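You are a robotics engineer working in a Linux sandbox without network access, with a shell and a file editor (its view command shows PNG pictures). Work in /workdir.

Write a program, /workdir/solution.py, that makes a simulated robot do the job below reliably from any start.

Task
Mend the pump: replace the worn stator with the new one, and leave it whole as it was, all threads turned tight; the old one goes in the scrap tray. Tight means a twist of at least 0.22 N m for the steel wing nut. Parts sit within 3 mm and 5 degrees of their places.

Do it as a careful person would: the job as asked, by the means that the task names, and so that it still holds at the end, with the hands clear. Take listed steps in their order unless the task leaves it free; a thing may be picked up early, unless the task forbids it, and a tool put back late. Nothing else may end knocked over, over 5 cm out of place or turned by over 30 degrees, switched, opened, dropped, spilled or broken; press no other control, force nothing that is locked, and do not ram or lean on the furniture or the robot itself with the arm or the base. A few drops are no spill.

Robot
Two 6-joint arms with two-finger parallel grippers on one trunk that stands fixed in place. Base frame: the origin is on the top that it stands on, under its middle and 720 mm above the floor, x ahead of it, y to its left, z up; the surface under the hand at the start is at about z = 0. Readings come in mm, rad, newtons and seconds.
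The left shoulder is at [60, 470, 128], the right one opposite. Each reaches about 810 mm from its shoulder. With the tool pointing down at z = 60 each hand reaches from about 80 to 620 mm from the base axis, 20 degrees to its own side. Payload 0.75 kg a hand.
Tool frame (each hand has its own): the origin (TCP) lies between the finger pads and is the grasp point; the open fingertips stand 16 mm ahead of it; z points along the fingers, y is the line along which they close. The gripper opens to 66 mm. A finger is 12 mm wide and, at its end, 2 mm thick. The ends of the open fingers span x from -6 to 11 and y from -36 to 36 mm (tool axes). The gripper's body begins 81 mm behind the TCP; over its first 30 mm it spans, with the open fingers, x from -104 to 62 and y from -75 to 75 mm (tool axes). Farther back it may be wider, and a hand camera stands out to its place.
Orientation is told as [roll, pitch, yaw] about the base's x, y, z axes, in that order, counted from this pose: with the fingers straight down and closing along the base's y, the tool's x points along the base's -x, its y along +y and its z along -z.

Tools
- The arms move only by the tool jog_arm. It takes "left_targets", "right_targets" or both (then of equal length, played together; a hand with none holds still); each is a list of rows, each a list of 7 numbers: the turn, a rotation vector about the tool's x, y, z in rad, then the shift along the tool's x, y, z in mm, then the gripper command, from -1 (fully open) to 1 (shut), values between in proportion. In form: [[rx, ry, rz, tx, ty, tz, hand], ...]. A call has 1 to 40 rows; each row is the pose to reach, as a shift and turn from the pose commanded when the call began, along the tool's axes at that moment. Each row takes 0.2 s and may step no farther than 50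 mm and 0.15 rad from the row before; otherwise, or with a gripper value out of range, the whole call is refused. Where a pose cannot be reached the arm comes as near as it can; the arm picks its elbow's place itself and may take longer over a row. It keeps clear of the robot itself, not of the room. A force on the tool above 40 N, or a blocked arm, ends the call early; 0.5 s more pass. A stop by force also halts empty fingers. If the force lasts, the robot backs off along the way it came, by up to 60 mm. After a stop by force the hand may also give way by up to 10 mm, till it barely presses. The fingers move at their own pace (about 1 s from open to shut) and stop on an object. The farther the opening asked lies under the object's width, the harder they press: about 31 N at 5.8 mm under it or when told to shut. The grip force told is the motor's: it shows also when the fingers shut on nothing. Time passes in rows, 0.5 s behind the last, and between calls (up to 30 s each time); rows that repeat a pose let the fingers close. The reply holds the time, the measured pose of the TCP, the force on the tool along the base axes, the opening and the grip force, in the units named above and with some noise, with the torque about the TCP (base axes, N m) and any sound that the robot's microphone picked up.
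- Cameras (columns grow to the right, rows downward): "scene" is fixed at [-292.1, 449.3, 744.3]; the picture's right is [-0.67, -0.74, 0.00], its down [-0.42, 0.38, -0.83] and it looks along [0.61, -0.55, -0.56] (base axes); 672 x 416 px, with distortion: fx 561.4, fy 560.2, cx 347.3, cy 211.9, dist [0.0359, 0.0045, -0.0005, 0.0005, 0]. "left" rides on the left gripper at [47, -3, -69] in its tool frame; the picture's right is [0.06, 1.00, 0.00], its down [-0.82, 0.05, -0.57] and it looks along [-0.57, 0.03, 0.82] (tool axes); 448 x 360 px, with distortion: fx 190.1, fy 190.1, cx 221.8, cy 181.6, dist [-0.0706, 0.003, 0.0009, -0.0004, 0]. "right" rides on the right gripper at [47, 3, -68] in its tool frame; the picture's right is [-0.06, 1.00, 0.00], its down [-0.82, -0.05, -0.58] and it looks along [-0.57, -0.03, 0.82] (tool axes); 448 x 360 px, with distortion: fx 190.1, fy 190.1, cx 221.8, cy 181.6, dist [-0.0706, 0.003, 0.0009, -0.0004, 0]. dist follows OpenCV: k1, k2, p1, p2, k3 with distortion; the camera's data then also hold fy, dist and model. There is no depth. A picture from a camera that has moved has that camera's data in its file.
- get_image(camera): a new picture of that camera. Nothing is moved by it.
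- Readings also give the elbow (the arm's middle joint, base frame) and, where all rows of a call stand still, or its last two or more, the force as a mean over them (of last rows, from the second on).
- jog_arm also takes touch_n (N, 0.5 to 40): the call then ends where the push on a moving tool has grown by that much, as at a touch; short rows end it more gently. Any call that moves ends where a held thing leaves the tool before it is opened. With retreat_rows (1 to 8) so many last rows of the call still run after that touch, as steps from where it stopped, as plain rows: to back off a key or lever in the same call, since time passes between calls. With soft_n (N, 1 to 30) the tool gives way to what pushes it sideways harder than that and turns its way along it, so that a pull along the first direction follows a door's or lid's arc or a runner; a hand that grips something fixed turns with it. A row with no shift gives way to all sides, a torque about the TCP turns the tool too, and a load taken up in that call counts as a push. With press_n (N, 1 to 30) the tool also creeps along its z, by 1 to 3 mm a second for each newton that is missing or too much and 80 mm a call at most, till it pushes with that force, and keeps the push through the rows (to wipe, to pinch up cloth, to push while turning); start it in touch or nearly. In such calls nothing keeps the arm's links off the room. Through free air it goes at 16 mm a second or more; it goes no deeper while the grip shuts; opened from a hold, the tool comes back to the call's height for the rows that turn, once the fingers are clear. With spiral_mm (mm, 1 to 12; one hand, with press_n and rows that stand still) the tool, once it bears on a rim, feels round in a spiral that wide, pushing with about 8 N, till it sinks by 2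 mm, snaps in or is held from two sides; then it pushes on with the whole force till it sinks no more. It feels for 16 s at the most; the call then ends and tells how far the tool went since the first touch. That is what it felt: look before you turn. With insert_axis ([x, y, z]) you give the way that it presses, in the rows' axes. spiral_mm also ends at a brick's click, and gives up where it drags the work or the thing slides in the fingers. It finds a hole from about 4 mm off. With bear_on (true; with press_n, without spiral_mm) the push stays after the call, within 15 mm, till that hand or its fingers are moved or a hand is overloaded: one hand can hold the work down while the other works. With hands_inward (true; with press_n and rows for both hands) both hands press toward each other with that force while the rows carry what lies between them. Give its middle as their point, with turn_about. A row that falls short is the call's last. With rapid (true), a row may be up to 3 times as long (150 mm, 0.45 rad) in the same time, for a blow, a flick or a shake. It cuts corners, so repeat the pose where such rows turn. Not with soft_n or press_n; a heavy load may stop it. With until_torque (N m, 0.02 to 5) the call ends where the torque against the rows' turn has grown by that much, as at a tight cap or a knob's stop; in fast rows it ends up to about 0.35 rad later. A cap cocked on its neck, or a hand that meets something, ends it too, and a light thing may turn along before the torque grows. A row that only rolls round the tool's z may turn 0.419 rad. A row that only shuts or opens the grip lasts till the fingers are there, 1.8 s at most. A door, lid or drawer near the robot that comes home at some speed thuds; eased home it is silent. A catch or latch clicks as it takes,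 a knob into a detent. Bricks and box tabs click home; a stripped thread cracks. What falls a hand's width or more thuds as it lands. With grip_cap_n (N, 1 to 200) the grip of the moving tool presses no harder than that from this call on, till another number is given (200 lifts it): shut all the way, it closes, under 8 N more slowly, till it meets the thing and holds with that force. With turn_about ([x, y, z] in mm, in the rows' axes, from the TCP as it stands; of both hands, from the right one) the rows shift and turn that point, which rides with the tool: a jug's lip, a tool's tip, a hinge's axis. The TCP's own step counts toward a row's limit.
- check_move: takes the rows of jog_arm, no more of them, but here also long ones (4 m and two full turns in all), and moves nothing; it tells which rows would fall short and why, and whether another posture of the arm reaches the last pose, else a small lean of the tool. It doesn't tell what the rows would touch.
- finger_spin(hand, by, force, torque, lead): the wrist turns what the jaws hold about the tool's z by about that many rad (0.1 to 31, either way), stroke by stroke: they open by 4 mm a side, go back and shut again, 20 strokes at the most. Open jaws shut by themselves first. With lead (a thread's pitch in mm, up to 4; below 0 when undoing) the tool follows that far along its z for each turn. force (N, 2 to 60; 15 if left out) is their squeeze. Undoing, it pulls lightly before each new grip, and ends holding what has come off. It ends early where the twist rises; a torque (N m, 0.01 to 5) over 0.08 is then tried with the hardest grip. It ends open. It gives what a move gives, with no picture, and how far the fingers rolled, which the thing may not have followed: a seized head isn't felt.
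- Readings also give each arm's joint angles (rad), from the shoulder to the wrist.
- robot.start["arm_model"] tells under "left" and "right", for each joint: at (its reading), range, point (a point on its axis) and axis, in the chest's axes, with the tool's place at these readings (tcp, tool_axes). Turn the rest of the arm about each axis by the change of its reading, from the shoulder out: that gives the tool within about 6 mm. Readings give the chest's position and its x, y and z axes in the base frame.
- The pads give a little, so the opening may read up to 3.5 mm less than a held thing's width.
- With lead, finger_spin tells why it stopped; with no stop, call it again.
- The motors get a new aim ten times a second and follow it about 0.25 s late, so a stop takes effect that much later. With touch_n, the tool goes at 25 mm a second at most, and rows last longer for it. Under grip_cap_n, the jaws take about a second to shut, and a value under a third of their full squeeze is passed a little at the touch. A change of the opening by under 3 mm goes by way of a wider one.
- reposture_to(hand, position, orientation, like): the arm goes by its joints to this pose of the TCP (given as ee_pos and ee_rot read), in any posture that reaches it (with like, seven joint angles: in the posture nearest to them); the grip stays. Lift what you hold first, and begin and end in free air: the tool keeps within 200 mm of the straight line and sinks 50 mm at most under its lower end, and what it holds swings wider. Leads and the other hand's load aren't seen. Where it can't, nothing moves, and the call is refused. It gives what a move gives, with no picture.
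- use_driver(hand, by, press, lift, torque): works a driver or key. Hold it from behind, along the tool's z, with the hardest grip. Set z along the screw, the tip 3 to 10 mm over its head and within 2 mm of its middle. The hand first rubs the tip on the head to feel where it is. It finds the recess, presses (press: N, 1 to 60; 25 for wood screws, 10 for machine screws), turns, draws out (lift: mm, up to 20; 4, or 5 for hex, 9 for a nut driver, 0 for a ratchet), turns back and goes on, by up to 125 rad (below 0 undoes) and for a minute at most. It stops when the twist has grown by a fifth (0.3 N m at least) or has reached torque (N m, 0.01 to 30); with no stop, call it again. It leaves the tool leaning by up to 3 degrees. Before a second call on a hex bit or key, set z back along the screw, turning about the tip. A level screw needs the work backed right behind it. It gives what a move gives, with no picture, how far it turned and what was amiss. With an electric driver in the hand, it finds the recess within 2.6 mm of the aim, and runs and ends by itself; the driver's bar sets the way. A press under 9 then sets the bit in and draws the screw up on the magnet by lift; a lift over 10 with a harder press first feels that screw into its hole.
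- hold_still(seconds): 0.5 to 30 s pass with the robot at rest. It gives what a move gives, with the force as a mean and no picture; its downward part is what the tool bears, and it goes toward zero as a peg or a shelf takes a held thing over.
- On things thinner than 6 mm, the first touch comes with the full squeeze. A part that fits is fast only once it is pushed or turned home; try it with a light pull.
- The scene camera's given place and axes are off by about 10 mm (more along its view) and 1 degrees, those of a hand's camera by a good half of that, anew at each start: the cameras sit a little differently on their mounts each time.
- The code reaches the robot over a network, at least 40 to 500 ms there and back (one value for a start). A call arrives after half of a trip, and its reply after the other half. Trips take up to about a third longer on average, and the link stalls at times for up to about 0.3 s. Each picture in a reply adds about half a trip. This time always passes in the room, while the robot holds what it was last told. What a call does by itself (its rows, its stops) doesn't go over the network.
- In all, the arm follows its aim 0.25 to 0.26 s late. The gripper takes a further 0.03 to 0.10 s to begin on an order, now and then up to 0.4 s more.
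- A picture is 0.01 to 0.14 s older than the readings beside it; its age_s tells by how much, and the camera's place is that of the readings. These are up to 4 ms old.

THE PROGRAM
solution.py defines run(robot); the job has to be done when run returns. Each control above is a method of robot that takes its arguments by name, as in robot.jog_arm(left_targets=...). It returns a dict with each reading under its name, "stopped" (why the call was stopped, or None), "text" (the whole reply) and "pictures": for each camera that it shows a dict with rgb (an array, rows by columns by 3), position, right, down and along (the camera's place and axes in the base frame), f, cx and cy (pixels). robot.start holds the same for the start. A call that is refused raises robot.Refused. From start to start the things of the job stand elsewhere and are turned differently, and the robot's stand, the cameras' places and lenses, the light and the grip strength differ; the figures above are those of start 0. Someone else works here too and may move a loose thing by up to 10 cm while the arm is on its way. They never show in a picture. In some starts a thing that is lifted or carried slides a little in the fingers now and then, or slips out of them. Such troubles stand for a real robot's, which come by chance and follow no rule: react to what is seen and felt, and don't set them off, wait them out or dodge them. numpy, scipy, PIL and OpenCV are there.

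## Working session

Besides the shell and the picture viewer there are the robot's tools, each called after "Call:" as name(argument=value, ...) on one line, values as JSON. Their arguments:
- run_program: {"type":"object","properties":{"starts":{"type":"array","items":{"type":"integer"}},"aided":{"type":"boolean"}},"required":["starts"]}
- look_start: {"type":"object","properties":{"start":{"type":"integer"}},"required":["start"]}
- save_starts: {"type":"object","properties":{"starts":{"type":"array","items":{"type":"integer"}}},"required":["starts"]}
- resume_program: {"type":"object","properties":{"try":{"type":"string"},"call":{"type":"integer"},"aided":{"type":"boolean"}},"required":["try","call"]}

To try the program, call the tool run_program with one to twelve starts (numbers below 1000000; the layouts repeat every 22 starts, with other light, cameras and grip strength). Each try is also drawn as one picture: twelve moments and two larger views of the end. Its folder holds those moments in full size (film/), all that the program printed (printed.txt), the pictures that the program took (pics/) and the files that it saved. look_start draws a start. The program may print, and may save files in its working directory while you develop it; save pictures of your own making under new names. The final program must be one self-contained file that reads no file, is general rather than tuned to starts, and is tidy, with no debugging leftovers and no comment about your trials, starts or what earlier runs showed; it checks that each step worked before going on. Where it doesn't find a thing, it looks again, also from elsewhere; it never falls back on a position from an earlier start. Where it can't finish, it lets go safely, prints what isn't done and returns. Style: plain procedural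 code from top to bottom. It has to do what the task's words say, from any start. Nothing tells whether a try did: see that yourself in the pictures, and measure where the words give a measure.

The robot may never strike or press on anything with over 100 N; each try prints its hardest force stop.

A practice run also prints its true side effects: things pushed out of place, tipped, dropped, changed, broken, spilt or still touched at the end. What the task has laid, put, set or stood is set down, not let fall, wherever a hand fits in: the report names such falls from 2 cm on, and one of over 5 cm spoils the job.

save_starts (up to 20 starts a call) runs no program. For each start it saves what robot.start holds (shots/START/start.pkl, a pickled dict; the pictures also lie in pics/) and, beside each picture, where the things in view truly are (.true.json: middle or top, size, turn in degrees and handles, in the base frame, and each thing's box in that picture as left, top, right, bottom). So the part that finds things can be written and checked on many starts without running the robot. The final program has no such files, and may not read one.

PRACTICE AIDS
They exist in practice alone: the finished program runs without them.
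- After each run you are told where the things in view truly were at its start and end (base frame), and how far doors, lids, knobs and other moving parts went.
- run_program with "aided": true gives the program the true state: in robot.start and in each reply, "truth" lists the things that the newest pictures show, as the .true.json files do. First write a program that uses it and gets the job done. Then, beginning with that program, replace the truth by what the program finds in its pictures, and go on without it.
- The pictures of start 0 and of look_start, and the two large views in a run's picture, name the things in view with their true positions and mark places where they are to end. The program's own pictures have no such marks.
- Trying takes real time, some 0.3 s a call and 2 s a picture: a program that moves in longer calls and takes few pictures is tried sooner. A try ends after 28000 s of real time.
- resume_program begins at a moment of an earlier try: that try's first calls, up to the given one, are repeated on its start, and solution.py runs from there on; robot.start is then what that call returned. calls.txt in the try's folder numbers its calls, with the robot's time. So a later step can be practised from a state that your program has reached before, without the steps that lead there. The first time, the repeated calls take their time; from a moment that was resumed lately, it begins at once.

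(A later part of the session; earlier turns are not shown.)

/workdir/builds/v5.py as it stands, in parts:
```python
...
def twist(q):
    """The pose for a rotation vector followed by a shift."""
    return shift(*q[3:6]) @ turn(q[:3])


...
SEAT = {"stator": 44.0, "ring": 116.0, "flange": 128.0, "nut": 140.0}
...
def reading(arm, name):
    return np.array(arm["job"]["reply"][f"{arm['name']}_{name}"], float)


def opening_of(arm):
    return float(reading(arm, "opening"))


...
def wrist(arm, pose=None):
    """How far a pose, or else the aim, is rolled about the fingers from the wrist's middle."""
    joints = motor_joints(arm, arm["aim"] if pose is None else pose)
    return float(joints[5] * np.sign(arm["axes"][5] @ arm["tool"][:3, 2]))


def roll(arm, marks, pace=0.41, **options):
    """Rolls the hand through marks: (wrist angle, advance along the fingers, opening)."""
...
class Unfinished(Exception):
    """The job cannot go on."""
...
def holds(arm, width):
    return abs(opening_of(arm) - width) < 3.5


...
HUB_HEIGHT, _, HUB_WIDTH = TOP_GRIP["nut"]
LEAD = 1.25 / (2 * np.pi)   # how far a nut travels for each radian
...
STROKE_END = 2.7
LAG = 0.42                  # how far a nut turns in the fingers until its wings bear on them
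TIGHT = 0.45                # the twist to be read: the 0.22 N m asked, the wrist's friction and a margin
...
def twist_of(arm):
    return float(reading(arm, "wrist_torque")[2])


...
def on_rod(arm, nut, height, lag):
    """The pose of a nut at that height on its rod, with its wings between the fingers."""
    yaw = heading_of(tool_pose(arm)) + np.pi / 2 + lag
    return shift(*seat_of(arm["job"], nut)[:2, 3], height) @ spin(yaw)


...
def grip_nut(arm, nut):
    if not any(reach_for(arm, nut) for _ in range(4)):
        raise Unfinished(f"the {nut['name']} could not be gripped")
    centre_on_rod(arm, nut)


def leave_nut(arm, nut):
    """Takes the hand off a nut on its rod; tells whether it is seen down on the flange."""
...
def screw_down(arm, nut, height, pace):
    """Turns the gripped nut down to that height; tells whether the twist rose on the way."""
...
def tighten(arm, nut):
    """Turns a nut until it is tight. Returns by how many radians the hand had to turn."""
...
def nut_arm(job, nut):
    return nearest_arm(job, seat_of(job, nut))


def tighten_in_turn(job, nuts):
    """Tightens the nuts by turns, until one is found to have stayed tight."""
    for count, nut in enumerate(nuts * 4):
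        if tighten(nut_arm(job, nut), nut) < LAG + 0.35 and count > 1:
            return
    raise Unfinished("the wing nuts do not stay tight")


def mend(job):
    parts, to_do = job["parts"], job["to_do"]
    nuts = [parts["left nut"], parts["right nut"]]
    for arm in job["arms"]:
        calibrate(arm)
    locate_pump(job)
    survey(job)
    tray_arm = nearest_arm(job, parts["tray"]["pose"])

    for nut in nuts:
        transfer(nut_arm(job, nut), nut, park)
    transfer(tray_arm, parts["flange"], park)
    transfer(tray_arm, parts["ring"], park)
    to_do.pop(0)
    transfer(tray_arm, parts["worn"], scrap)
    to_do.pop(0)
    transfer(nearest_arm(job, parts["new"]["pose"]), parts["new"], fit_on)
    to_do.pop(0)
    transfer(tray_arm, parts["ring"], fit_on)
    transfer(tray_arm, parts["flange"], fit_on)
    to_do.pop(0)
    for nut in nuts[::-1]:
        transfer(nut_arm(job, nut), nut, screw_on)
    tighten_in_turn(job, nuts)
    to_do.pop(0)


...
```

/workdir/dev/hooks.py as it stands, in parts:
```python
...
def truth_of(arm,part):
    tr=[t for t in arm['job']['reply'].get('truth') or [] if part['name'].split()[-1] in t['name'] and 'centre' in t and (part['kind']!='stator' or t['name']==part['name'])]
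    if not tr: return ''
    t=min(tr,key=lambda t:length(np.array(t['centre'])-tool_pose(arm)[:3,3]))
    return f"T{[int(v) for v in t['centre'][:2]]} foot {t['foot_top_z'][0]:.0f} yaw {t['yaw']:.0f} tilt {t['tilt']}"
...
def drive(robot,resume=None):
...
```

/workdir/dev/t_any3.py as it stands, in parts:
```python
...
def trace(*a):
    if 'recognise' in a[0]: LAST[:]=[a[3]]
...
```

```bash
cd /workdir && ls src; cat src/*nut*.py; grep -n "#dev" src/*.py | head -60
```

```text
a_geom.py
b_shapes.py
c_parts.py
d_fit.py
e_arm.py
f1_find.py
f2_see.py
g_room.py
h_handle.py
i_nuts.py
j_job.py
# ---------------------------------------------------------------- the wing nuts
# The fingers hold a nut by its hub, with the wings between them, and turn it by half turns.

HUB_HEIGHT, _, HUB_WIDTH = TOP_GRIP["nut"]
LEAD = 1.25 / (2 * np.pi)   # how far a nut travels for each radian
THREAD_END = 147.5          # the height of a nut's underside where it leaves the thread
STROKE_OPENING = 46.0       # wide enough to pass the wings, narrow enough to pass the spigot
STROKE_END = 2.7
LAG = 0.42                  # how far a nut turns in the fingers until its wings bear on them
TIGHT = 0.45                # the twist to be read: the 0.22 N m asked, the wrist's friction and a margin


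def fingertip_height(arm):
    return tool_pose(arm)[2, 3] - FINGERTIP[2]


def twist_of(arm):
    return float(reading(arm, "wrist_torque")[2])


def regrip(arm, start, height):
    """The marks that open, roll back to start and shut on the hub of a nut at that height."""
    sink = 0.6 * np.clip(fingertip_height(arm) - HUB_HEIGHT - max(height, SEAT["nut"]), -3, 3)
    return [(wrist(arm), 0, STROKE_OPENING)] + [(start, sink, STROKE_OPENING)] * 3 + [(start, sink, 0)], sink


def on_rod(arm, nut, height, lag):
    """The pose of a nut at that height on its rod, with its wings between the fingers."""
    yaw = heading_of(tool_pose(arm)) + np.pi / 2 + lag
    return shift(*seat_of(arm["job"], nut)[:2, 3], height) @ spin(yaw)


def held_fast(arm):
    """Pulls lightly at the gripped nut; tells whether the thread holds it."""
    start, aim = fingertip_height(arm), arm["aim"]
    for pull in range(4, 41, 3):
        play(arm, [shift(z=pull) @ aim] * 2)
        trace('      tug', pull, fingertip_height(arm) - start, push(arm), opening_of(arm))  #dev
        if push(arm) < -8:
            play(arm, [shift(z=pull - 8) @ aim] * 2)
            return True
        if fingertip_height(arm) > start + 4.5:
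            break
    return False


def centre_on_rod(arm, nut):
    """Aims the hand straight down the nut's rod, so that it does not spring aside when it opens."""
    pose = tool_pose(arm)
    move(arm, pointing([*seat_of(arm["job"], nut)[:2, 3], pose[2, 3] + 3], heading_of(pose)))


def grip_nut(arm, nut):
    if not any(reach_for(arm, nut) for _ in range(4)):
        raise Unfinished(f"the {nut['name']} could not be gripped")
    centre_on_rod(arm, nut)


def leave_nut(arm, nut):
    """Takes the hand off a nut on its rod; tells whether it is seen down on the flange."""
    set_jaws(arm, min(clear_of(opening_of(arm)), STROKE_OPENING), rows=1)
    back_off(arm, nut)
    picture = look(arm)
    seen = in_place(arm, picture, nut) or on_pump(arm, picture, nut)
    trace('    left', nut['pose'][:3, 3], np.degrees(yaw_of(nut['pose'])), gap(read_pose(arm), arm['aim']) * [57, 57, 57, 1, 1, 1], truth_of(arm, nut))  #dev
    return seen and abs(nut["pose"][2, 3] - SEAT["nut"]) < 2.0


def unscrew(arm, nut):
    """Undoes a nut and lifts it off its rod."""
    for _ in range(3):
        grip_nut(arm, nut)
        height, end = nut["pose"][2, 3], max(wrist(arm) - 2.0, -2.9)
        roll(arm, [(end, 0, 0)])
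        while holds(arm, HUB_WIDTH) and height < THREAD_END + 3.5:
            trace('    stroke', height, fingertip_height(arm), opening_of(arm), reading(arm, 'contact_force'), twist_of(arm), truth_of(arm, nut))  #dev
            if height > THREAD_END - 1.5 and not held_fast(arm):
                nut["pose"] = on_rod(arm, nut, THREAD_END, -LAG)
                take(arm, nut)
                arm["hold"][:3, 3] = [0, 0, FINGERTIP[2] + HUB_HEIGHT]
                return lift_to(arm, ROD_TOP + 20)
            marks, sink = regrip(arm, end + np.pi, min(height, THREAD_END))
            roll(arm, marks + [(end, sink - np.pi * LEAD, 0)])
            height += np.pi * LEAD
        nut["pose"] = on_rod(arm, nut, min(height, THREAD_END), -LAG)
        leave_nut(arm, nut)
    raise Unfinished(f"the {nut['name']} could not be undone")


def screw_down(arm, nut, height, pace):
    """Turns the gripped nut down to that height; tells whether the twist rose on the way."""
    for _ in range(25):
        if nut["pose"][2, 3] < height + 0.02:
            break
        if wrist(arm) > STROKE_END - 0.3:
            roll(arm, regrip(arm, wrist(arm) - np.pi, nut["pose"][2, 3])[0])
        if not holds(arm, HUB_WIDTH):
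            leave_nut(arm, nut)
            grip_nut(arm, nut)
            continue
        start = wrist(arm)
        angle = min(STROKE_END - start, (nut["pose"][2, 3] - height) / LEAD, 39 * pace)
        stopped = roll(arm, [(start + angle, angle * LEAD, 0)], pace, until_torque=0.22)
        nut["pose"] = on_rod(arm, nut, nut["pose"][2, 3] - (wrist(arm) - start) * LEAD, LAG)
        trace('    tstroke', nut['pose'][2, 3], wrist(arm), fingertip_height(arm), opening_of(arm), reading(arm, 'contact_force'), twist_of(arm), stopped, gap(read_pose(arm), arm['aim']) * [57, 57, 57, 1, 1, 1], truth_of(arm, nut))  #dev
        if stopped:
            return True
    return False


def screw_on(arm):
    """Sets the held nut on its rod and runs it down to the flange; tells whether it got there."""
    nut = arm["held"]
    rod = seat_of(arm["job"], nut)[:3, 3]
    for _ in range(3):
        place = shift(*rod) @ spin(yaw_of(pointing(rod, bearing(arm, rod) + 0.9) @ arm["hold"]))
        if abs(arm["hold"][0, 3] - 0.8) > 3.2 or not enter(arm, place, THREAD_END):
            return False
        travelled = (STROKE_END - wrist(arm)) * LEAD
        roll(arm, [(STROKE_END, travelled, 0)], pace=0.3)
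        if held_fast(arm):
            nut["pose"] = on_rod(arm, nut, THREAD_END - travelled, 0.0)
            nut["where"], arm["held"] = "pump", None
            centre_on_rod(arm, nut)
            screw_down(arm, nut, SEAT["nut"] + 0.4, 0.41)
            return leave_nut(arm, nut)
        lift_to(arm, ROD_TOP + HOVER)
    return False


def tighten(arm, nut):
    """Turns a nut until it is tight. Returns by how many radians the hand had to turn."""
    grip_nut(arm, nut)
    start = nut["pose"][2, 3]
    for _ in range(8):
        if not screw_down(arm, nut, SEAT["nut"] - 5.0, 0.08):
            break
        for _ in range(6):
            trace('    tight', wrist(arm), twist_of(arm), opening_of(arm), reading(arm, 'contact_force'), gap(read_pose(arm), arm['aim']) * [57, 57, 57, 1, 1, 1], truth_of(arm, nut))  #dev
            if twist_of(arm) > TIGHT:
                turned = (start - nut["pose"][2, 3]) / LEAD
                trace('    turned', turned)  #dev
                leave_nut(arm, nut)
                return turned
            roll(arm, [(wrist(arm) + 0.035, 0, 0)])
    raise Unfinished(f"the {nut['name']} does not get tight")
src/e_arm.py:272:        trace('      lower', miss_of(arm, goal), 'F', reading(arm, 'contact_force'), 'borne', borne)  #dev
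src/f2_see.py:92:            trace('    look', arm['name'], 'too little of the pump')  #dev
src/f2_see.py:96:        trace('    look', arm['name'], wide, match, np.degrees(surprise[:3]), surprise[3:])  #dev
src/f2_see.py:102:    keep_picture(arm, picture)  #dev
src/f2_see.py:117:    trace('    recognise', part['name'], len(poses), match, pose is not None and pose[:3, 3], pose is not None and np.degrees([yaw_of(level(pose)), np.arccos(pose[2, 2])]))  #dev
src/f2_see.py:196:        trace('    held', arm['held']['name'], wide, match, hold[:3, 3], np.degrees(untwist(inverse(arm['hold']) @ hold)[:3]), 'at', (tool_pose(arm) @ hold)[:3, 3])  #dev
src/g_room.py:87:    trace('    travel', arm['name'], *[s[:3, 3] for s in best[1]], 'head', np.degrees(heading_of(goal)), 'room', min(room([halfway(arm, a, b, t) for a, b in zip(best[1], best[1][1:]) for t in np.linspace(0, 1, 20)], points, obstacles)), 'slack', slack(arm, goal))  #dev
src/g_room.py:96:        trace('      arrived', stopped, gap(goal, tool_pose(arm))[3:], 'aim-read', gap(read_pose(arm), arm['aim'])[3:], 'droop', droop(arm, goal))  #dev
src/h_handle.py:185:    trace('    grasp', part['name'], arm['name'], np.degrees(way), 'room', space, 'wrist', wrist_for(arm, grasp_pose(part, way)))  #dev
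src/h_handle.py:211:        trace('    at grip', ahead, aside, above, truth_of(arm, part))  #dev
src/h_handle.py:217:            trace('    shut', opening_of(arm), width, truth_of(arm, part))  #dev
src/h_handle.py:318:    trace('    parking', place[:3, 3], np.degrees([yaw_of(place), np.arccos(rest[2, 2])]), 'wrist', wrist_for(arm, carrying(arm, place @ rest)))  #dev
src/h_handle.py:327:    trace('    set down', left, truth_of(arm, part))  #dev
src/h_handle.py:397:        trace('    enter', aside, depth + left, miss_of(arm, at(depth)), truth_of(arm, arm['held']))  #dev
src/h_handle.py:407:    trace('    seated', (inverse(seat_of(arm["job"], part)) @ part["pose"])[:3, 3], truth_of(arm, part))  #dev
src/i_nuts.py:38:        trace('      tug', pull, fingertip_height(arm) - start, push(arm), opening_of(arm))  #dev
src/i_nuts.py:65:    trace('    left', nut['pose'][:3, 3], np.degrees(yaw_of(nut['pose'])), gap(read_pose(arm), arm['aim']) * [57, 57, 57, 1, 1, 1], truth_of(arm, nut))  #dev
src/i_nuts.py:76:            trace('    stroke', height, fingertip_height(arm), opening_of(arm), reading(arm, 'contact_force'), twist_of(arm), truth_of(arm, nut))  #dev
src/i_nuts.py:105:        trace('    tstroke', nut['pose'][2, 3], wrist(arm), fingertip_height(arm), opening_of(arm), reading(arm, 'contact_force'), twist_of(arm), stopped, gap(read_pose(arm), arm['aim']) * [57, 57, 57, 1, 1, 1], truth_of(arm, nut))  #dev
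src/i_nuts.py:139:            trace('    tight', wrist(arm), twist_of(arm), opening_of(arm), reading(arm, 'contact_force'), gap(read_pose(arm), arm['aim']) * [57, 57, 57, 1, 1, 1], truth_of(arm, nut))  #dev
src/i_nuts.py:142:                trace('    turned', turned)  #dev
src/j_job.py:26:    trace('pump', found, job['pump'][:3, 3], np.degrees(yaw))  #dev
src/j_job.py:42:    trace('mount', arm['name'], *[m for m, _ in found], arm['mount'][:3, 3])  #dev
src/j_job.py:172:            import traceback; traceback.print_exc(file=sys.stdout)  #dev
```

```bash
cd /workdir && head -3 runs/031_start148/calls.txt; wc -l runs/031_start148/calls.txt; diff <(head -599 runs/031_start148/calls.txt) runs/030_start148/calls.txt | head -12; echo ...; paste <(sed -n 520,599p runs/031_start148/calls.txt) <(sed -n 520,599p runs/030_start148/calls.txt) | head -90; ls runs/031_start148/pics | head -20
```

```text
1 1.6 s jog_arm
2 1.6 s get_image
3 3.5 s jog_arm
778 runs/031_start148/calls.txt
6,599c6,599
< 6 6.0 s get_image
< 7 7.6 s jog_arm
< 8 7.7 s get_image
< 9 11.3 s jog_arm
< 10 14.0 s jog_arm
< 11 14.1 s get_image
< 12 14.2 s get_image
< 13 14.2 s get_image
< 14 19.9 s jog_arm
< 15 21.1 s jog_arm
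< 16 22.7 s jog_arm
...
520 827.3 s jog_arm	520 830.3 s jog_arm
521 828.3 s jog_arm	521 831.3 s jog_arm
522 829.2 s jog_arm	522 832.3 s jog_arm
523 830.2 s jog_arm	523 833.3 s jog_arm
524 831.2 s jog_arm	524 834.3 s jog_arm
525 832.2 s jog_arm	525 835.2 s jog_arm
526 833.4 s jog_arm	526 836.8 s jog_arm
527 834.4 s jog_arm	527 837.8 s jog_arm
528 842.3 s jog_arm	528 845.8 s jog_arm
529 846.7 s jog_arm	529 849.8 s jog_arm
530 853.2 s jog_arm	530 855.6 s jog_arm
531 854.0 s jog_arm	531 856.3 s jog_arm
532 854.8 s jog_arm	532 857.1 s jog_arm
533 855.5 s jog_arm	533 857.9 s jog_arm
534 856.3 s jog_arm	534 858.6 s jog_arm
535 857.0 s jog_arm	535 859.4 s jog_arm
536 857.8 s jog_arm	536 860.1 s jog_arm
537 860.6 s jog_arm	537 864.4 s jog_arm
538 861.4 s jog_arm	538 865.1 s jog_arm
539 862.5 s jog_arm	539 866.1 s jog_arm
540 863.5 s jog_arm	540 867.1 s jog_arm
541 864.5 s jog_arm	541 868.0 s jog_arm
542 865.5 s jog_arm	542 869.0 s jog_arm
543 865.5 s get_image	543 869.1 s get_image
544 866.8 s jog_arm	544 870.4 s jog_arm
545 872.0 s jog_arm	545 875.6 s jog_arm
546 874.7 s jog_arm	546 878.3 s jog_arm
547 874.8 s get_image	547 878.4 s get_image
548 876.3 s jog_arm	548 879.9 s jog_arm
549 877.3 s jog_arm	549 880.9 s jog_arm
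550 878.3 s jog_arm	550 881.8 s jog_arm
551 879.2 s jog_arm	551 882.8 s jog_arm
552 879.3 s get_image	552 882.9 s get_image
553 880.6 s jog_arm	553 884.2 s jog_arm
554 881.6 s jog_arm	554 885.2 s jog_arm
555 882.6 s jog_arm	555 886.2 s jog_arm
556 883.6 s jog_arm	556 887.2 s jog_arm
557 884.8 s jog_arm	557 888.4 s jog_arm
558 885.8 s jog_arm	558 889.3 s jog_arm
559 888.3 s jog_arm	559 891.8 s jog_arm
560 889.0 s jog_arm	560 892.6 s jog_arm
561 889.8 s jog_arm	561 893.4 s jog_arm
562 890.6 s jog_arm	562 894.2 s jog_arm
563 891.3 s jog_arm	563 895.0 s jog_arm
564 892.1 s jog_arm	564 895.7 s jog_arm
565 893.0 s jog_arm	565 897.1 s jog_arm
566 894.0 s jog_arm	566 898.0 s jog_arm
567 895.1 s jog_arm	567 899.0 s jog_arm
568 896.1 s jog_arm	568 900.0 s jog_arm
569 896.1 s get_image	569 900.1 s get_image
570 897.3 s jog_arm	570 901.3 s jog_arm
571 900.5 s jog_arm	571 904.4 s jog_arm
572 904.3 s jog_arm	572 908.2 s jog_arm
573 904.3 s get_image	573 908.2 s get_image
574 905.7 s jog_arm	574 909.6 s jog_arm
575 906.7 s jog_arm	575 910.6 s jog_arm
576 907.7 s jog_arm	576 911.6 s jog_arm
577 908.7 s jog_arm	577 912.6 s jog_arm
578 909.7 s jog_arm	578 913.6 s jog_arm
579 910.6 s jog_arm	579 914.6 s jog_arm
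580 911.6 s jog_arm	580 915.5 s jog_arm
581 912.6 s jog_arm	581 916.5 s jog_arm
582 913.6 s jog_arm	582 917.5 s jog_arm
583 914.6 s jog_arm	583 918.5 s jog_arm
584 914.6 s get_image	584 918.6 s get_image
585 916.1 s jog_arm	585 920.0 s jog_arm
586 917.1 s jog_arm	586 921.0 s jog_arm
587 918.3 s jog_arm	587 922.0 s jog_arm
588 919.2 s jog_arm	588 923.0 s jog_arm
589 921.8 s jog_arm	589 925.5 s jog_arm
590 922.5 s jog_arm	590 926.3 s jog_arm
591 923.3 s jog_arm	591 927.2 s jog_arm
592 924.7 s jog_arm	592 928.2 s jog_arm
593 925.6 s jog_arm	593 929.2 s jog_arm
594 926.7 s jog_arm	594 930.2 s jog_arm
595 926.8 s get_image	595 930.2 s get_image
596 928.4 s jog_arm	596 932.0 s jog_arm
597 929.4 s jog_arm	597 933.0 s jog_arm
598 930.4 s jog_arm	598 934.1 s jog_arm
599 933.6 s jog_arm	599 937.4 s jog_arm
653_left.json
653_left.png
654_right.json
654_right.png
657_left.json
657_left.png
659_left.json
659_left.png
661_right.json
661_right.png
663_right.json
663_right.png
666_left.json
666_left.png
667_right.json
667_right.png
668_scene.json
668_scene.png
672_right.json
672_right.png
```

```bash
cd /workdir && grep -h "turned" runs/029_start1*/trace.txt | tr '\n' ' '; python3 - <<'EOF'
import re
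p='src/i_nuts.py'; s=open(p).read()
i=s.index('def tighten(arm, nut):')
s=s[:i]+'''def tighten(arm, nut):
    """Turns a nut until it is tight, the last bit in small steps, each with a pause to read the twist.
    Returns by how many radians the hand had to turn, and the twist that the nut then bore."""
    grip_nut(arm, nut)
    start = nut["pose"][2, 3]
    for _ in range(8):
        if not screw_down(arm, nut, SEAT["nut"] - 5.0, 0.08):
            break
        for _ in range(50):
            if wrist(arm) > STROKE_END or not holds(arm, HUB_WIDTH):
                break
            roll(arm, [(wrist(arm) + SMALL_STEP, 0, 0)] * 4)
            nut["pose"] = on_rod(arm, nut, nut["pose"][2, 3] - SMALL_STEP * LEAD, LAG)
            trace('    tight', wrist(arm), twist_of(arm), opening_of(arm), reading(arm, 'contact_force'), truth_of(arm, nut))  #dev
            if twist_of(arm) > TIGHT:
                result = (start - nut["pose"][2, 3]) / LEAD, twist_of(arm)
                trace('    turned', result, arm['job']['reply']['text'][:900].replace('\\n', ' | '))  #dev
                leave_nut(arm, nut)
                return result
    raise Unfinished(f"the {nut['name']} does not get tight")
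'''
s=s.replace('''STROKE_END = 2.7
''','''STROKE_END = 2.7
SMALL_STEP = 0.035
''')
open(p,'w').write(s)
p='src/j_job.py'; s=open(p).read()
i=s.index('def tighten_in_turn'); j=s.index('def mend(job)')
s=s[:i]+'''def tighten_in_turn(job, nuts):
    """Tightens the nuts by turns, until a new grip has found each of them still tight."""
    for count in range(5):
        turns, borne = zip(*[tighten(nut_arm(job, nut), nut) for nut in nuts])
        if count > 0 and max(turns) < LAG + 0.45:
            print(f"The wing nuts bear a twist of {borne[0]:.2f} and {borne[1]:.2f} N m.")
            return
    raise Unfinished("the wing nuts do not stay tight")


'''+s[j:]
open(p,'w').write(s)
EOF
python3 dev/build.py builds/v6.py && diff builds/v5.py builds/v6.py; python3 dev/lint.py builds/v6.py 2>&1 | tail -5
cat > solution.py <<'EOF'
exec(open('/workdir/dev/x2.py').read())
def run(robot):
    drive(robot)
EOF
```

```text
    turned 4.40     turned 1.98     turned 0.45     turned 4.56     turned 1.84     turned 0.47     turned 4.06     turned 1.56     turned 0.48     turned 4.69     turned 1.48     turned 0.46     turned 4.71     turned 1.65     turned 0.47     turned 4.40     turned 1.78     turned 0.49     turned 4.69     turned 1.87     turned 0.47     turned 4.61     turned 1.60     turned 0.47     turned 4.50     turned 1.81     turned 0.45     turned 4.76     turned 1.42     turned 0.48 2041 lines; longest 110 ; over 110: 0
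1730a1731
> SMALL_STEP = 0.035
1850c1851,1852
<     """Turns a nut until it is tight. Returns by how many radians the hand had to turn."""
---
>     """Turns a nut until it is tight, the last bit in small steps, each with a pause to read the twist.
>     Returns by how many radians the hand had to turn, and the twist that the nut then bore."""
1856c1858,1862
<         for _ in range(6):
---
>         for _ in range(50):
>             if wrist(arm) > STROKE_END or not holds(arm, HUB_WIDTH):
>                 break
>             roll(arm, [(wrist(arm) + SMALL_STEP, 0, 0)] * 4)
>             nut["pose"] = on_rod(arm, nut, nut["pose"][2, 3] - SMALL_STEP * LEAD, LAG)
1858c1864
<                 turned = (start - nut["pose"][2, 3]) / LEAD
---
>                 result = (start - nut["pose"][2, 3]) / LEAD, twist_of(arm)
1860,1861c1866
<                 return turned
<             roll(arm, [(wrist(arm) + 0.035, 0, 0)])
---
>                 return result
1961,1963c1966,1970
<     """Tightens the nuts by turns, until one is found to have stayed tight."""
<     for count, nut in enumerate(nuts * 4):
<         if tighten(nut_arm(job, nut), nut) < LAG + 0.35 and count > 1:
---
>     """Tightens the nuts by turns, until a new grip has found each of them still tight."""
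>     for count in range(5):
>         turns, borne = zip(*[tighten(nut_arm(job, nut), nut) for nut in nuts])
>         if count > 0 and max(turns) < LAG + 0.45:
>             print(f"The wing nuts bear a twist of {borne[0]:.2f} and {borne[1]:.2f} N m.")
unused top ['run']
```

Call:
run_program(starts=[148,155,156,157,158,159,160,161,162,163], aided=true)

```text
start 148: the program ran to its end; ended at 1259 s after 853 calls; force stops 0; side effects: none; picture: runs/032_start148/film.png
truly, at the start (base frame, mm): new stator middle [337.0, 147.0, 36.0], turned -79.0 degrees; pump seal ring middle [277.0, -50.0, 122.0], turned -90.0 degrees; pump outlet flange middle [277.0, -50.0, 153.0], turned -90.0 degrees; steel wing nut middle [277.0, 12.0, 151.0], turned -90.0 degrees; steel wing nut middle [277.0, -112.0, 151.0], turned -90.0 degrees; worn stator middle [277.0, -50.0, 80.0], turned -90.0 degrees; scrap tray top [274.0, -278.0, 4.0], turned -95.0 degrees; mould partition middle [328.0, 479.0, 29.0], turned -90.0 degrees; mould partition middle [328.0, 437.0, 29.0], turned -90.0 degrees; mould partition middle [328.0, 521.0, 29.0], turned -90.0 degrees; mould partition middle [242.0, 479.0, 29.0], turned -90.0 degrees; mould partition middle [242.0, 437.0, 29.0], turned -90.0 degrees; mould partition middle [242.0, 521.0, 29.0], turned -90.0 degrees; mould partition middle [328.0, 563.0, 29.0], turned -90.0 degrees; mould partition middle [242.0, 563.0, 29.0], turned -90.0 degrees; mould yoke middle [325.0, 375.0, 9.0], turned -90.0 degrees
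truly, at the end (base frame, mm): new stator middle [278.0, -50.0, 80.0], turned -161.0 degrees; pump seal ring middle [276.0, -50.0, 122.0], turned -83.0 degrees; pump outlet flange middle [277.0, -49.0, 153.0], turned -91.0 degrees; steel wing nut middle [277.0, 12.0, 151.0], turned -150.0 degrees; steel wing nut middle [277.0, -112.0, 152.0], turned -17.0 degrees; worn stator middle [273.0, -276.0, 40.0], turned -105.0 degrees; scrap tray top [274.0, -278.0, 4.0], turned -95.0 degrees; scrap tray middle [274.0, -278.0, 20.0], turned -95.0 degrees; mould yoke middle [325.0, 319.0, 9.0], turned -90.0 degrees; mould partition middle [242.0, 437.0, 29.0], turned -90.0 degrees; mould yoke middle [325.0, 375.0, 9.0], turned -90.0 degrees; mould partition middle [328.0, 437.0, 29.0], turned -90.0 degrees; mould partition middle [328.0, 479.0, 29.0], turned -90.0 degrees; mould partition middle [328.0, 521.0, 29.0], turned -90.0 degrees; pump leaflet middle [557.0, -399.0, 133.0], turned -104.0 degrees
The worn stator has slipped from the fingers.
The new stator has slipped from the fingers.
The wing nuts bear a twist of 0.48 and 0.48 N m.
The pump is mended.

start 155: the program ran to its end; ended at 1373 s after 697 calls; force stops 0; side effects: none; picture: runs/032_start155/film.png
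truly, at the start (base frame, mm): new stator middle [244.0, 181.0, 36.0], turned -68.0 degrees; pump seal ring middle [277.0, -50.0, 122.0], turned -90.0 degrees; pump outlet flange middle [277.0, -50.0, 153.0], turned -90.0 degrees; steel wing nut middle [277.0, 12.0, 151.0], turned -90.0 degrees; steel wing nut middle [277.0, -112.0, 151.0], turned -90.0 degrees; worn stator middle [277.0, -50.0, 80.0], turned -90.0 degrees; scrap tray top [370.0, -260.0, 4.0], turned -120.0 degrees; mould partition middle [328.0, 479.0, 29.0], turned -90.0 degrees; mould partition middle [328.0, 437.0, 29.0], turned -90.0 degrees; mould partition middle [328.0, 521.0, 29.0], turned -90.0 degrees; mould partition middle [242.0, 479.0, 29.0], turned -90.0 degrees; mould partition middle [242.0, 437.0, 29.0], turned -90.0 degrees; mould partition middle [242.0, 521.0, 29.0], turned -90.0 degrees; mould partition middle [328.0, 563.0, 29.0], turned -90.0 degrees; mould partition middle [242.0, 563.0, 29.0], turned -90.0 degrees; mould yoke middle [325.0, 375.0, 9.0], turned -90.0 degrees
truly, at the end (base frame, mm): new stator middle [278.0, -50.0, 80.0], turned -68.0 degrees; pump seal ring middle [277.0, -51.0, 122.0], turned -90.0 degrees; pump outlet flange middle [277.0, -50.0, 153.0], turned 89.0 degrees; steel wing nut middle [277.0, 12.0, 151.0], turned -122.0 degrees; steel wing nut middle [277.0, -112.0, 152.0], turned -35.0 degrees; worn stator middle [371.0, -260.0, 40.0], turned -120.0 degrees; scrap tray top [370.0, -260.0, 4.0], turned -120.0 degrees; mould yoke middle [325.0, 319.0, 9.0], turned -90.0 degrees; mould partition middle [242.0, 437.0, 29.0], turned -90.0 degrees; mould yoke middle [325.0, 375.0, 9.0], turned -90.0 degrees; mould partition middle [328.0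, 437.0, 29.0], turned -90.0 degrees; mould partition middle [242.0, 479.0, 29.0], turned -90.0 degrees; scrap tray middle [370.0, -260.0, 20.0], turned -120.0 degrees; mould partition middle [328.0, 479.0, 29.0], turned -90.0 degrees; mould partition middle [242.0, 521.0, 29.0], turned -90.0 degrees; mould partition middle [328.0, 521.0, 29.0], turned -90.0 degrees
The wing nuts bear a twist of 0.47 and 0.46 N m.
The pump is mended.

start 156: the program ran to its end; ended at 1299 s after 693 calls; force stops 0; side effects: none; picture: runs/032_start156/film.png
truly, at the start (base frame, mm): new stator middle [167.0, 153.0, 36.0], turned -101.0 degrees; pump outlet flange middle [277.0, -50.0, 153.0], turned -90.0 degrees; steel wing nut middle [277.0, 12.0, 151.0], turned -90.0 degrees; steel wing nut middle [277.0, -112.0, 151.0], turned -90.0 degrees; worn stator middle [277.0, -50.0, 80.0], turned -90.0 degrees; scrap tray top [315.0, -291.0, 4.0], turned -54.0 degrees; mould partition middle [328.0, 479.0, 29.0], turned -90.0 degrees; mould partition middle [328.0, 437.0, 29.0], turned -90.0 degrees; mould partition middle [328.0, 521.0, 29.0], turned -90.0 degrees; mould partition middle [242.0, 479.0, 29.0], turned -90.0 degrees; mould partition middle [242.0, 437.0, 29.0], turned -90.0 degrees; mould partition middle [242.0, 521.0, 29.0], turned -90.0 degrees; mould partition middle [328.0, 563.0, 29.0], turned -90.0 degrees; mould partition middle [242.0, 563.0, 29.0], turned -90.0 degrees; scrap tray middle [315.0, -291.0, 20.0], turned -54.0 degrees; mould yoke middle [325.0, 375.0, 9.0], turned -90.0 degrees
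truly, at the end (base frame, mm): new stator middle [278.0, -50.0, 80.0], turned -84.0 degrees; pump seal ring middle [277.0, -50.0, 122.0], turned -90.0 degrees; pump outlet flange middle [276.0, -49.0, 153.0], turned -90.0 degrees; steel wing nut middle [277.0, 12.0, 151.0], turned -120.0 degrees; steel wing nut middle [277.0, -112.0, 152.0], turned -50.0 degrees; worn stator middle [317.0, -291.0, 40.0], turned -114.0 degrees; scrap tray top [315.0, -291.0, 4.0], turned -54.0 degrees; mould yoke middle [325.0, 319.0, 9.0], turned -90.0 degrees; mould partition middle [242.0, 437.0, 29.0], turned -90.0 degrees; scrap tray middle [315.0, -291.0, 20.0], turned -54.0 degrees; mould yoke middle [325.0, 375.0, 9.0], turned -90.0 degrees; mould partition middle [328.0, 437.0, 29.0], turned -90.0 degrees; mould partition middle [242.0, 479.0, 29.0], turned -90.0 degrees; mould partition middle [328.0, 479.0, 29.0], turned -90.0 degrees; mould partition middle [242.0, 521.0, 29.0], turned -90.0 degrees; mould partition middle [328.0, 521.0, 29.0], turned -90.0 degrees
The wing nuts bear a twist of 0.79 and 0.48 N m.
The pump is mended.

start 157: the program ran to its end; ended at 1247 s after 672 calls; force stops 0; side effects: none; picture: runs/032_start157/film.png
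truly, at the start (base frame, mm): new stator middle [214.0, 215.0, 36.0], turned -106.0 degrees; pump seal ring middle [277.0, 0.0, 122.0], turned -90.0 degrees; pump outlet flange middle [277.0, 0.0, 153.0], turned -90.0 degrees; steel wing nut middle [277.0, 62.0, 151.0], turned -90.0 degrees; steel wing nut middle [277.0, -62.0, 151.0], turned -90.0 degrees; worn stator middle [277.0, 0.0, 80.0], turned -90.0 degrees; scrap tray top [323.0, -268.0, 4.0], turned -84.0 degrees; scrap tray middle [323.0, -268.0, 20.0], turned -84.0 degrees; mould yoke middle [325.0, 369.0, 9.0], turned -90.0 degrees
truly, at the end (base frame, mm): new stator middle [276.0, -1.0, 80.0], turned -105.0 degrees; pump seal ring middle [277.0, -1.0, 122.0], turned -96.0 degrees; pump outlet flange middle [276.0, 0.0, 153.0], turned -90.0 degrees; steel wing nut middle [277.0, 62.0, 151.0], turned -120.0 degrees; steel wing nut middle [277.0, -62.0, 152.0], turned -29.0 degrees; worn stator middle [323.0, -266.0, 40.0], turned -116.0 degrees; scrap tray top [323.0, -268.0, 4.0], turned -84.0 degrees; mould yoke middle [325.0, 369.0, 9.0], turned -90.0 degrees; scrap tray middle [323.0, -268.0, 20.0], turned -84.0 degrees; mould yoke middle [325.0, 425.0, 9.0], turned -90.0 degrees; mould partition middle [242.0, 487.0, 29.0], turned -90.0 degrees; mould partition middle [328.0, 487.0, 29.0], turned -90.0 degrees; mould partition middle [242.0, 529.0, 29.0], turned -90.0 degrees; mould partition middle [328.0, 529.0, 29.0], turned -90.0 degrees; mould partition middle [242.0, 571.0, 29.0], turned -90.0 degrees; mould partition middle [328.0, 571.0, 29.0], turned -90.0 degrees
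The wing nuts bear a twist of 0.50 and 0.48 N m.
The pump is mended.

start 158: the program ran to its end; ended at 1191 s after 710 calls; force stops 0; side effects: none; picture: runs/032_start158/film.png
truly, at the start (base frame, mm): new stator middle [262.0, 150.0, 36.0], turned -81.0 degrees; pump seal ring middle [277.0, -50.0, 122.0], turned -90.0 degrees; pump outlet flange middle [277.0, -50.0, 153.0], turned -90.0 degrees; steel wing nut middle [277.0, 12.0, 151.0], turned -90.0 degrees; steel wing nut middle [277.0, -112.0, 151.0], turned -90.0 degrees; worn stator middle [277.0, -50.0, 80.0], turned -90.0 degrees; scrap tray top [233.0, -282.0, 4.0], turned -64.0 degrees; mould partition middle [328.0, 479.0, 29.0], turned -90.0 degrees; mould partition middle [328.0, 437.0, 29.0], turned -90.0 degrees; mould partition middle [328.0, 521.0, 29.0], turned -90.0 degrees; mould partition middle [242.0, 479.0, 29.0], turned -90.0 degrees; mould partition middle [242.0, 437.0, 29.0], turned -90.0 degrees; mould partition middle [242.0, 521.0, 29.0], turned -90.0 degrees; mould partition middle [328.0, 563.0, 29.0], turned -90.0 degrees; mould partition middle [242.0, 563.0, 29.0], turned -90.0 degrees; mould yoke middle [325.0, 375.0, 9.0], turned -90.0 degrees
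truly, at the end (base frame, mm): new stator middle [278.0, -51.0, 80.0], turned -80.0 degrees; pump seal ring middle [276.0, -50.0, 122.0], turned -90.0 degrees; pump outlet flange middle [276.0, -50.0, 153.0], turned -90.0 degrees; steel wing nut middle [277.0, 12.0, 151.0], turned -130.0 degrees; steel wing nut middle [277.0, -112.0, 152.0], turned -27.0 degrees; worn stator middle [232.0, -281.0, 40.0], turned -95.0 degrees; scrap tray top [233.0, -282.0, 4.0], turned -64.0 degrees; scrap tray middle [233.0, -282.0, 20.0], turned -64.0 degrees; mould partition middle [242.0, 437.0, 29.0], turned -90.0 degrees; mould yoke middle [325.0, 319.0, 9.0], turned -90.0 degrees; mould yoke middle [325.0, 375.0, 9.0], turned -90.0 degrees; mould partition middle [328.0, 437.0, 29.0], turned -90.0 degrees; mould partition middle [242.0, 479.0, 29.0], turned -90.0 degrees; mould partition middle [328.0, 479.0, 29.0], turned -90.0 degrees; mould partition middle [242.0, 521.0, 29.0], turned -90.0 degrees; mould partition middle [328.0, 521.0, 29.0], turned -90.0 degrees
The wing nuts bear a twist of 0.51 and 0.48 N m.
The pump is mended.

start 159: the program ran to its end; ended at 1281 s after 748 calls; force stops 0; side effects: none; picture: runs/032_start159/film.png
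truly, at the start (base frame, mm): new stator middle [313.0, 222.0, 36.0], turned -106.0 degrees; pump seal ring middle [277.0, 0.0, 122.0], turned -90.0 degrees; pump outlet flange middle [277.0, 0.0, 153.0], turned -90.0 degrees; steel wing nut middle [277.0, 62.0, 151.0], turned -90.0 degrees; steel wing nut middle [277.0, -62.0, 151.0], turned -90.0 degrees; worn stator middle [277.0, 0.0, 80.0], turned -90.0 degrees; scrap tray top [291.0, -244.0, 4.0], turned -79.0 degrees; scrap tray middle [291.0, -244.0, 20.0], turned -79.0 degrees; mould yoke middle [325.0, 369.0, 9.0], turned -90.0 degrees; pump leaflet middle [505.0, -407.0, 133.0], turned -85.0 degrees; mould yoke middle [325.0, 425.0, 9.0], turned -90.0 degrees
truly, at the end (base frame, mm): new stator middle [277.0, -1.0, 80.0], turned -121.0 degrees; pump seal ring middle [277.0, 1.0, 122.0], turned -114.0 degrees; pump outlet flange middle [277.0, 0.0, 153.0], turned -90.0 degrees; steel wing nut middle [277.0, 62.0, 151.0], turned -117.0 degrees; steel wing nut middle [277.0, -62.0, 152.0], turned -39.0 degrees; worn stator middle [291.0, -245.0, 40.0], turned -108.0 degrees; scrap tray top [291.0, -244.0, 4.0], turned -79.0 degrees; scrap tray middle [291.0, -244.0, 20.0], turned -79.0 degrees; mould yoke middle [325.0, 369.0, 9.0], turned -90.0 degrees; mould yoke middle [325.0, 425.0, 9.0], turned -90.0 degrees; mould partition middle [242.0, 487.0, 29.0], turned -90.0 degrees; mould partition middle [328.0, 487.0, 29.0], turned -90.0 degrees; mould partition middle [242.0, 529.0, 29.0], turned -90.0 degrees; pump leaflet middle [505.0, -407.0, 133.0], turned -85.0 degrees; mould partition middle [328.0, 529.0, 29.0], turned -90.0 degrees; mould partition middle [242.0, 571.0, 29.0], turned -90.0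 degrees
The left wing nut has slipped from the fingers.
The left wing nut has slipped from the fingers.
The wing nuts bear a twist of 0.46 and 0.47 N m.
The pump is mended.

start 160: the program ran to its end; ended at 1128 s after 681 calls; force stops 0; side effects: none; picture: runs/032_start160/film.png
truly, at the start (base frame, mm): new stator middle [282.0, 140.0, 36.0], turned -91.0 degrees; pump outlet flange middle [277.0, -50.0, 153.0], turned -90.0 degrees; steel wing nut middle [277.0, 12.0, 151.0], turned -90.0 degrees; steel wing nut middle [277.0, -112.0, 151.0], turned -90.0 degrees; worn stator middle [277.0, -50.0, 80.0], turned -90.0 degrees; scrap tray top [353.0, -284.0, 4.0], turned -69.0 degrees; mould partition middle [328.0, 479.0, 29.0], turned -90.0 degrees; mould partition middle [328.0, 437.0, 29.0], turned -90.0 degrees; mould partition middle [242.0, 479.0, 29.0], turned -90.0 degrees; mould partition middle [328.0, 521.0, 29.0], turned -90.0 degrees; mould partition middle [242.0, 437.0, 29.0], turned -90.0 degrees; mould partition middle [242.0, 521.0, 29.0], turned -90.0 degrees; mould partition middle [328.0, 563.0, 29.0], turned -90.0 degrees; mould partition middle [242.0, 563.0, 29.0], turned -90.0 degrees; mould yoke middle [325.0, 375.0, 9.0], turned -90.0 degrees; scrap tray middle [353.0, -284.0, 20.0], turned -69.0 degrees
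truly, at the end (base frame, mm): new stator middle [278.0, -50.0, 80.0], turned -91.0 degrees; pump seal ring middle [277.0, -51.0, 122.0], turned -90.0 degrees; pump outlet flange middle [277.0, -49.0, 153.0], turned -90.0 degrees; steel wing nut middle [277.0, 12.0, 151.0], turned 56.0 degrees; steel wing nut middle [277.0, -112.0, 152.0], turned -36.0 degrees; worn stator middle [354.0, -285.0, 40.0], turned -112.0 degrees; scrap tray top [354.0, -284.0, 4.0], turned -69.0 degrees; mould partition middle [242.0, 437.0, 29.0], turned -90.0 degrees; mould yoke middle [325.0, 319.0, 9.0], turned -90.0 degrees; mould yoke middle [325.0, 375.0, 9.0], turned -90.0 degrees; scrap tray middle [354.0, -284.0, 20.0], turned -69.0 degrees; mould partition middle [328.0, 437.0, 29.0], turned -90.0 degrees; mould partition middle [242.0, 479.0, 29.0], turned -90.0 degrees; mould partition middle [328.0, 479.0, 29.0], turned -90.0 degrees; mould partition middle [242.0, 521.0, 29.0], turned -90.0 degrees; mould partition middle [328.0, 521.0, 29.0], turned -90.0 degrees
The wing nuts bear a twist of 0.56 and 0.50 N m.
The pump is mended.

start 161: the program ran to its end; ended at 1099 s after 690 calls; force stops 0; side effects: none; picture: runs/032_start161/film.png
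truly, at the start (base frame, mm): new stator middle [381.0, 196.0, 36.0], turned -122.0 degrees; pump seal ring middle [277.0, 0.0, 122.0], turned -90.0 degrees; pump outlet flange middle [277.0, 0.0, 153.0], turned -90.0 degrees; steel wing nut middle [277.0, 62.0, 151.0], turned -90.0 degrees; steel wing nut middle [277.0, -62.0, 151.0], turned -90.0 degrees; worn stator middle [277.0, 0.0, 80.0], turned -90.0 degrees; scrap tray top [139.0, -174.0, 4.0], turned -68.0 degrees; scrap tray middle [139.0, -174.0, 20.0], turned -68.0 degrees; mould yoke middle [325.0, 369.0, 9.0], turned -90.0 degrees; mould yoke middle [325.0, 425.0, 9.0], turned -90.0 degrees
truly, at the end (base frame, mm): new stator middle [277.0, -1.0, 80.0], turned -134.0 degrees; pump seal ring middle [277.0, -1.0, 122.0], turned -112.0 degrees; pump outlet flange middle [276.0, -1.0, 153.0], turned -90.0 degrees; steel wing nut middle [277.0, 62.0, 151.0], turned -126.0 degrees; steel wing nut middle [277.0, -62.0, 152.0], turned -9.0 degrees; worn stator middle [139.0, -175.0, 40.0], turned -66.0 degrees; scrap tray top [139.0, -174.0, 4.0], turned -68.0 degrees; mould yoke middle [325.0, 369.0, 9.0], turned -90.0 degrees; mould yoke middle [325.0, 425.0, 9.0], turned -90.0 degrees; scrap tray middle [139.0, -174.0, 20.0], turned -68.0 degrees; mould partition middle [242.0, 487.0, 29.0], turned -90.0 degrees; mould partition middle [328.0, 487.0, 29.0], turned -90.0 degrees; mould partition middle [242.0, 529.0, 29.0], turned -90.0 degrees; mould partition middle [328.0, 529.0, 29.0], turned -90.0 degrees; mould partition middle [242.0, 571.0, 29.0], turned -90.0 degrees; mould partition middle [328.0, 571.0, 29.0], turned -90.0 degrees
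The wing nuts bear a twist of 0.48 and 0.54 N m.
The pump is mended.

start 162: the program ran to its end; ended at 1091 s after 686 calls; force stops 0; side effects: none; picture: runs/032_start162/film.png
truly, at the start (base frame, mm): new stator middle [175.0, 155.0, 36.0], turned -96.0 degrees; pump seal ring middle [277.0, -50.0, 122.0], turned -90.0 degrees; pump outlet flange middle [277.0, -50.0, 153.0], turned -90.0 degrees; steel wing nut middle [277.0, 12.0, 151.0], turned -90.0 degrees; steel wing nut middle [277.0, -112.0, 151.0], turned -90.0 degrees; worn stator middle [277.0, -50.0, 80.0], turned -90.0 degrees; scrap tray top [217.0, -263.0, 4.0], turned -70.0 degrees; mould partition middle [328.0, 479.0, 29.0], turned -90.0 degrees; mould partition middle [328.0, 437.0, 29.0], turned -90.0 degrees; mould partition middle [242.0, 479.0, 29.0], turned -90.0 degrees; mould partition middle [328.0, 521.0, 29.0], turned -90.0 degrees; mould partition middle [242.0, 437.0, 29.0], turned -90.0 degrees; mould partition middle [242.0, 521.0, 29.0], turned -90.0 degrees; mould partition middle [328.0, 563.0, 29.0], turned -90.0 degrees; mould partition middle [242.0, 563.0, 29.0], turned -90.0 degrees; mould yoke middle [325.0, 375.0, 9.0], turned -90.0 degrees
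truly, at the end (base frame, mm): new stator middle [278.0, -51.0, 80.0], turned -80.0 degrees; pump seal ring middle [276.0, -51.0, 122.0], turned -90.0 degrees; pump outlet flange middle [276.0, -50.0, 153.0], turned -90.0 degrees; steel wing nut middle [277.0, 12.0, 151.0], turned -118.0 degrees; steel wing nut middle [277.0, -112.0, 152.0], turned -47.0 degrees; worn stator middle [216.0, -266.0, 40.0], turned -100.0 degrees; scrap tray top [217.0, -263.0, 4.0], turned -70.0 degrees; scrap tray middle [217.0, -263.0, 20.0], turned -70.0 degrees; mould partition middle [242.0, 437.0, 29.0], turned -90.0 degrees; mould yoke middle [325.0, 319.0, 9.0], turned -90.0 degrees; mould yoke middle [325.0, 375.0, 9.0], turned -90.0 degrees; mould partition middle [328.0, 437.0, 29.0], turned -90.0 degrees; mould partition middle [242.0, 479.0, 29.0], turned -90.0 degrees; mould partition middle [328.0, 479.0, 29.0], turned -90.0 degrees; mould partition middle [242.0, 521.0, 29.0], turned -90.0 degrees; mould partition middle [328.0, 521.0, 29.0], turned -90.0 degrees
The wing nuts bear a twist of 0.65 and 0.47 N m.
The pump is mended.

start 163: the program ran to its end; ended at 1193 s after 722 calls; force stops 0; side effects: none; picture: runs/032_start163/film.png
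truly, at the start (base frame, mm): new stator middle [206.0, 192.0, 36.0], turned -68.0 degrees; pump seal ring middle [277.0, 0.0, 122.0], turned -90.0 degrees; pump outlet flange middle [277.0, 0.0, 153.0], turned -90.0 degrees; steel wing nut middle [277.0, 62.0, 151.0], turned -90.0 degrees; steel wing nut middle [277.0, -62.0, 151.0], turned -90.0 degrees; worn stator middle [277.0, 0.0, 80.0], turned -90.0 degrees; scrap tray top [301.0, -259.0, 4.0], turned -101.0 degrees; scrap tray middle [301.0, -259.0, 20.0], turned -101.0 degrees; mould yoke middle [325.0, 369.0, 9.0], turned -90.0 degrees
truly, at the end (base frame, mm): new stator middle [277.0, 0.0, 80.0], turned -69.0 degrees; pump seal ring middle [277.0, -1.0, 122.0], turned -75.0 degrees; pump outlet flange middle [277.0, 0.0, 153.0], turned -91.0 degrees; steel wing nut middle [277.0, 62.0, 151.0], turned -131.0 degrees; steel wing nut middle [277.0, -62.0, 152.0], turned -12.0 degrees; worn stator middle [304.0, -260.0, 40.0], turned -116.0 degrees; scrap tray top [301.0, -259.0, 4.0], turned -101.0 degrees; scrap tray middle [301.0, -259.0, 20.0], turned -101.0 degrees; mould yoke middle [325.0, 369.0, 9.0], turned -90.0 degrees; mould partition middle [242.0, 487.0, 29.0], turned -90.0 degrees; mould yoke middle [325.0, 425.0, 9.0], turned -90.0 degrees; mould partition middle [328.0, 487.0, 29.0], turned -90.0 degrees; mould partition middle [242.0, 529.0, 29.0], turned -90.0 degrees; mould partition middle [328.0, 529.0, 29.0], turned -90.0 degrees; mould partition middle [242.0, 571.0, 29.0], turned -90.0 degrees; mould partition middle [328.0, 571.0, 29.0], turned -90.0 degrees
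The wing nuts bear a twist of 0.53 and 0.46 N m.
The pump is mended.
```

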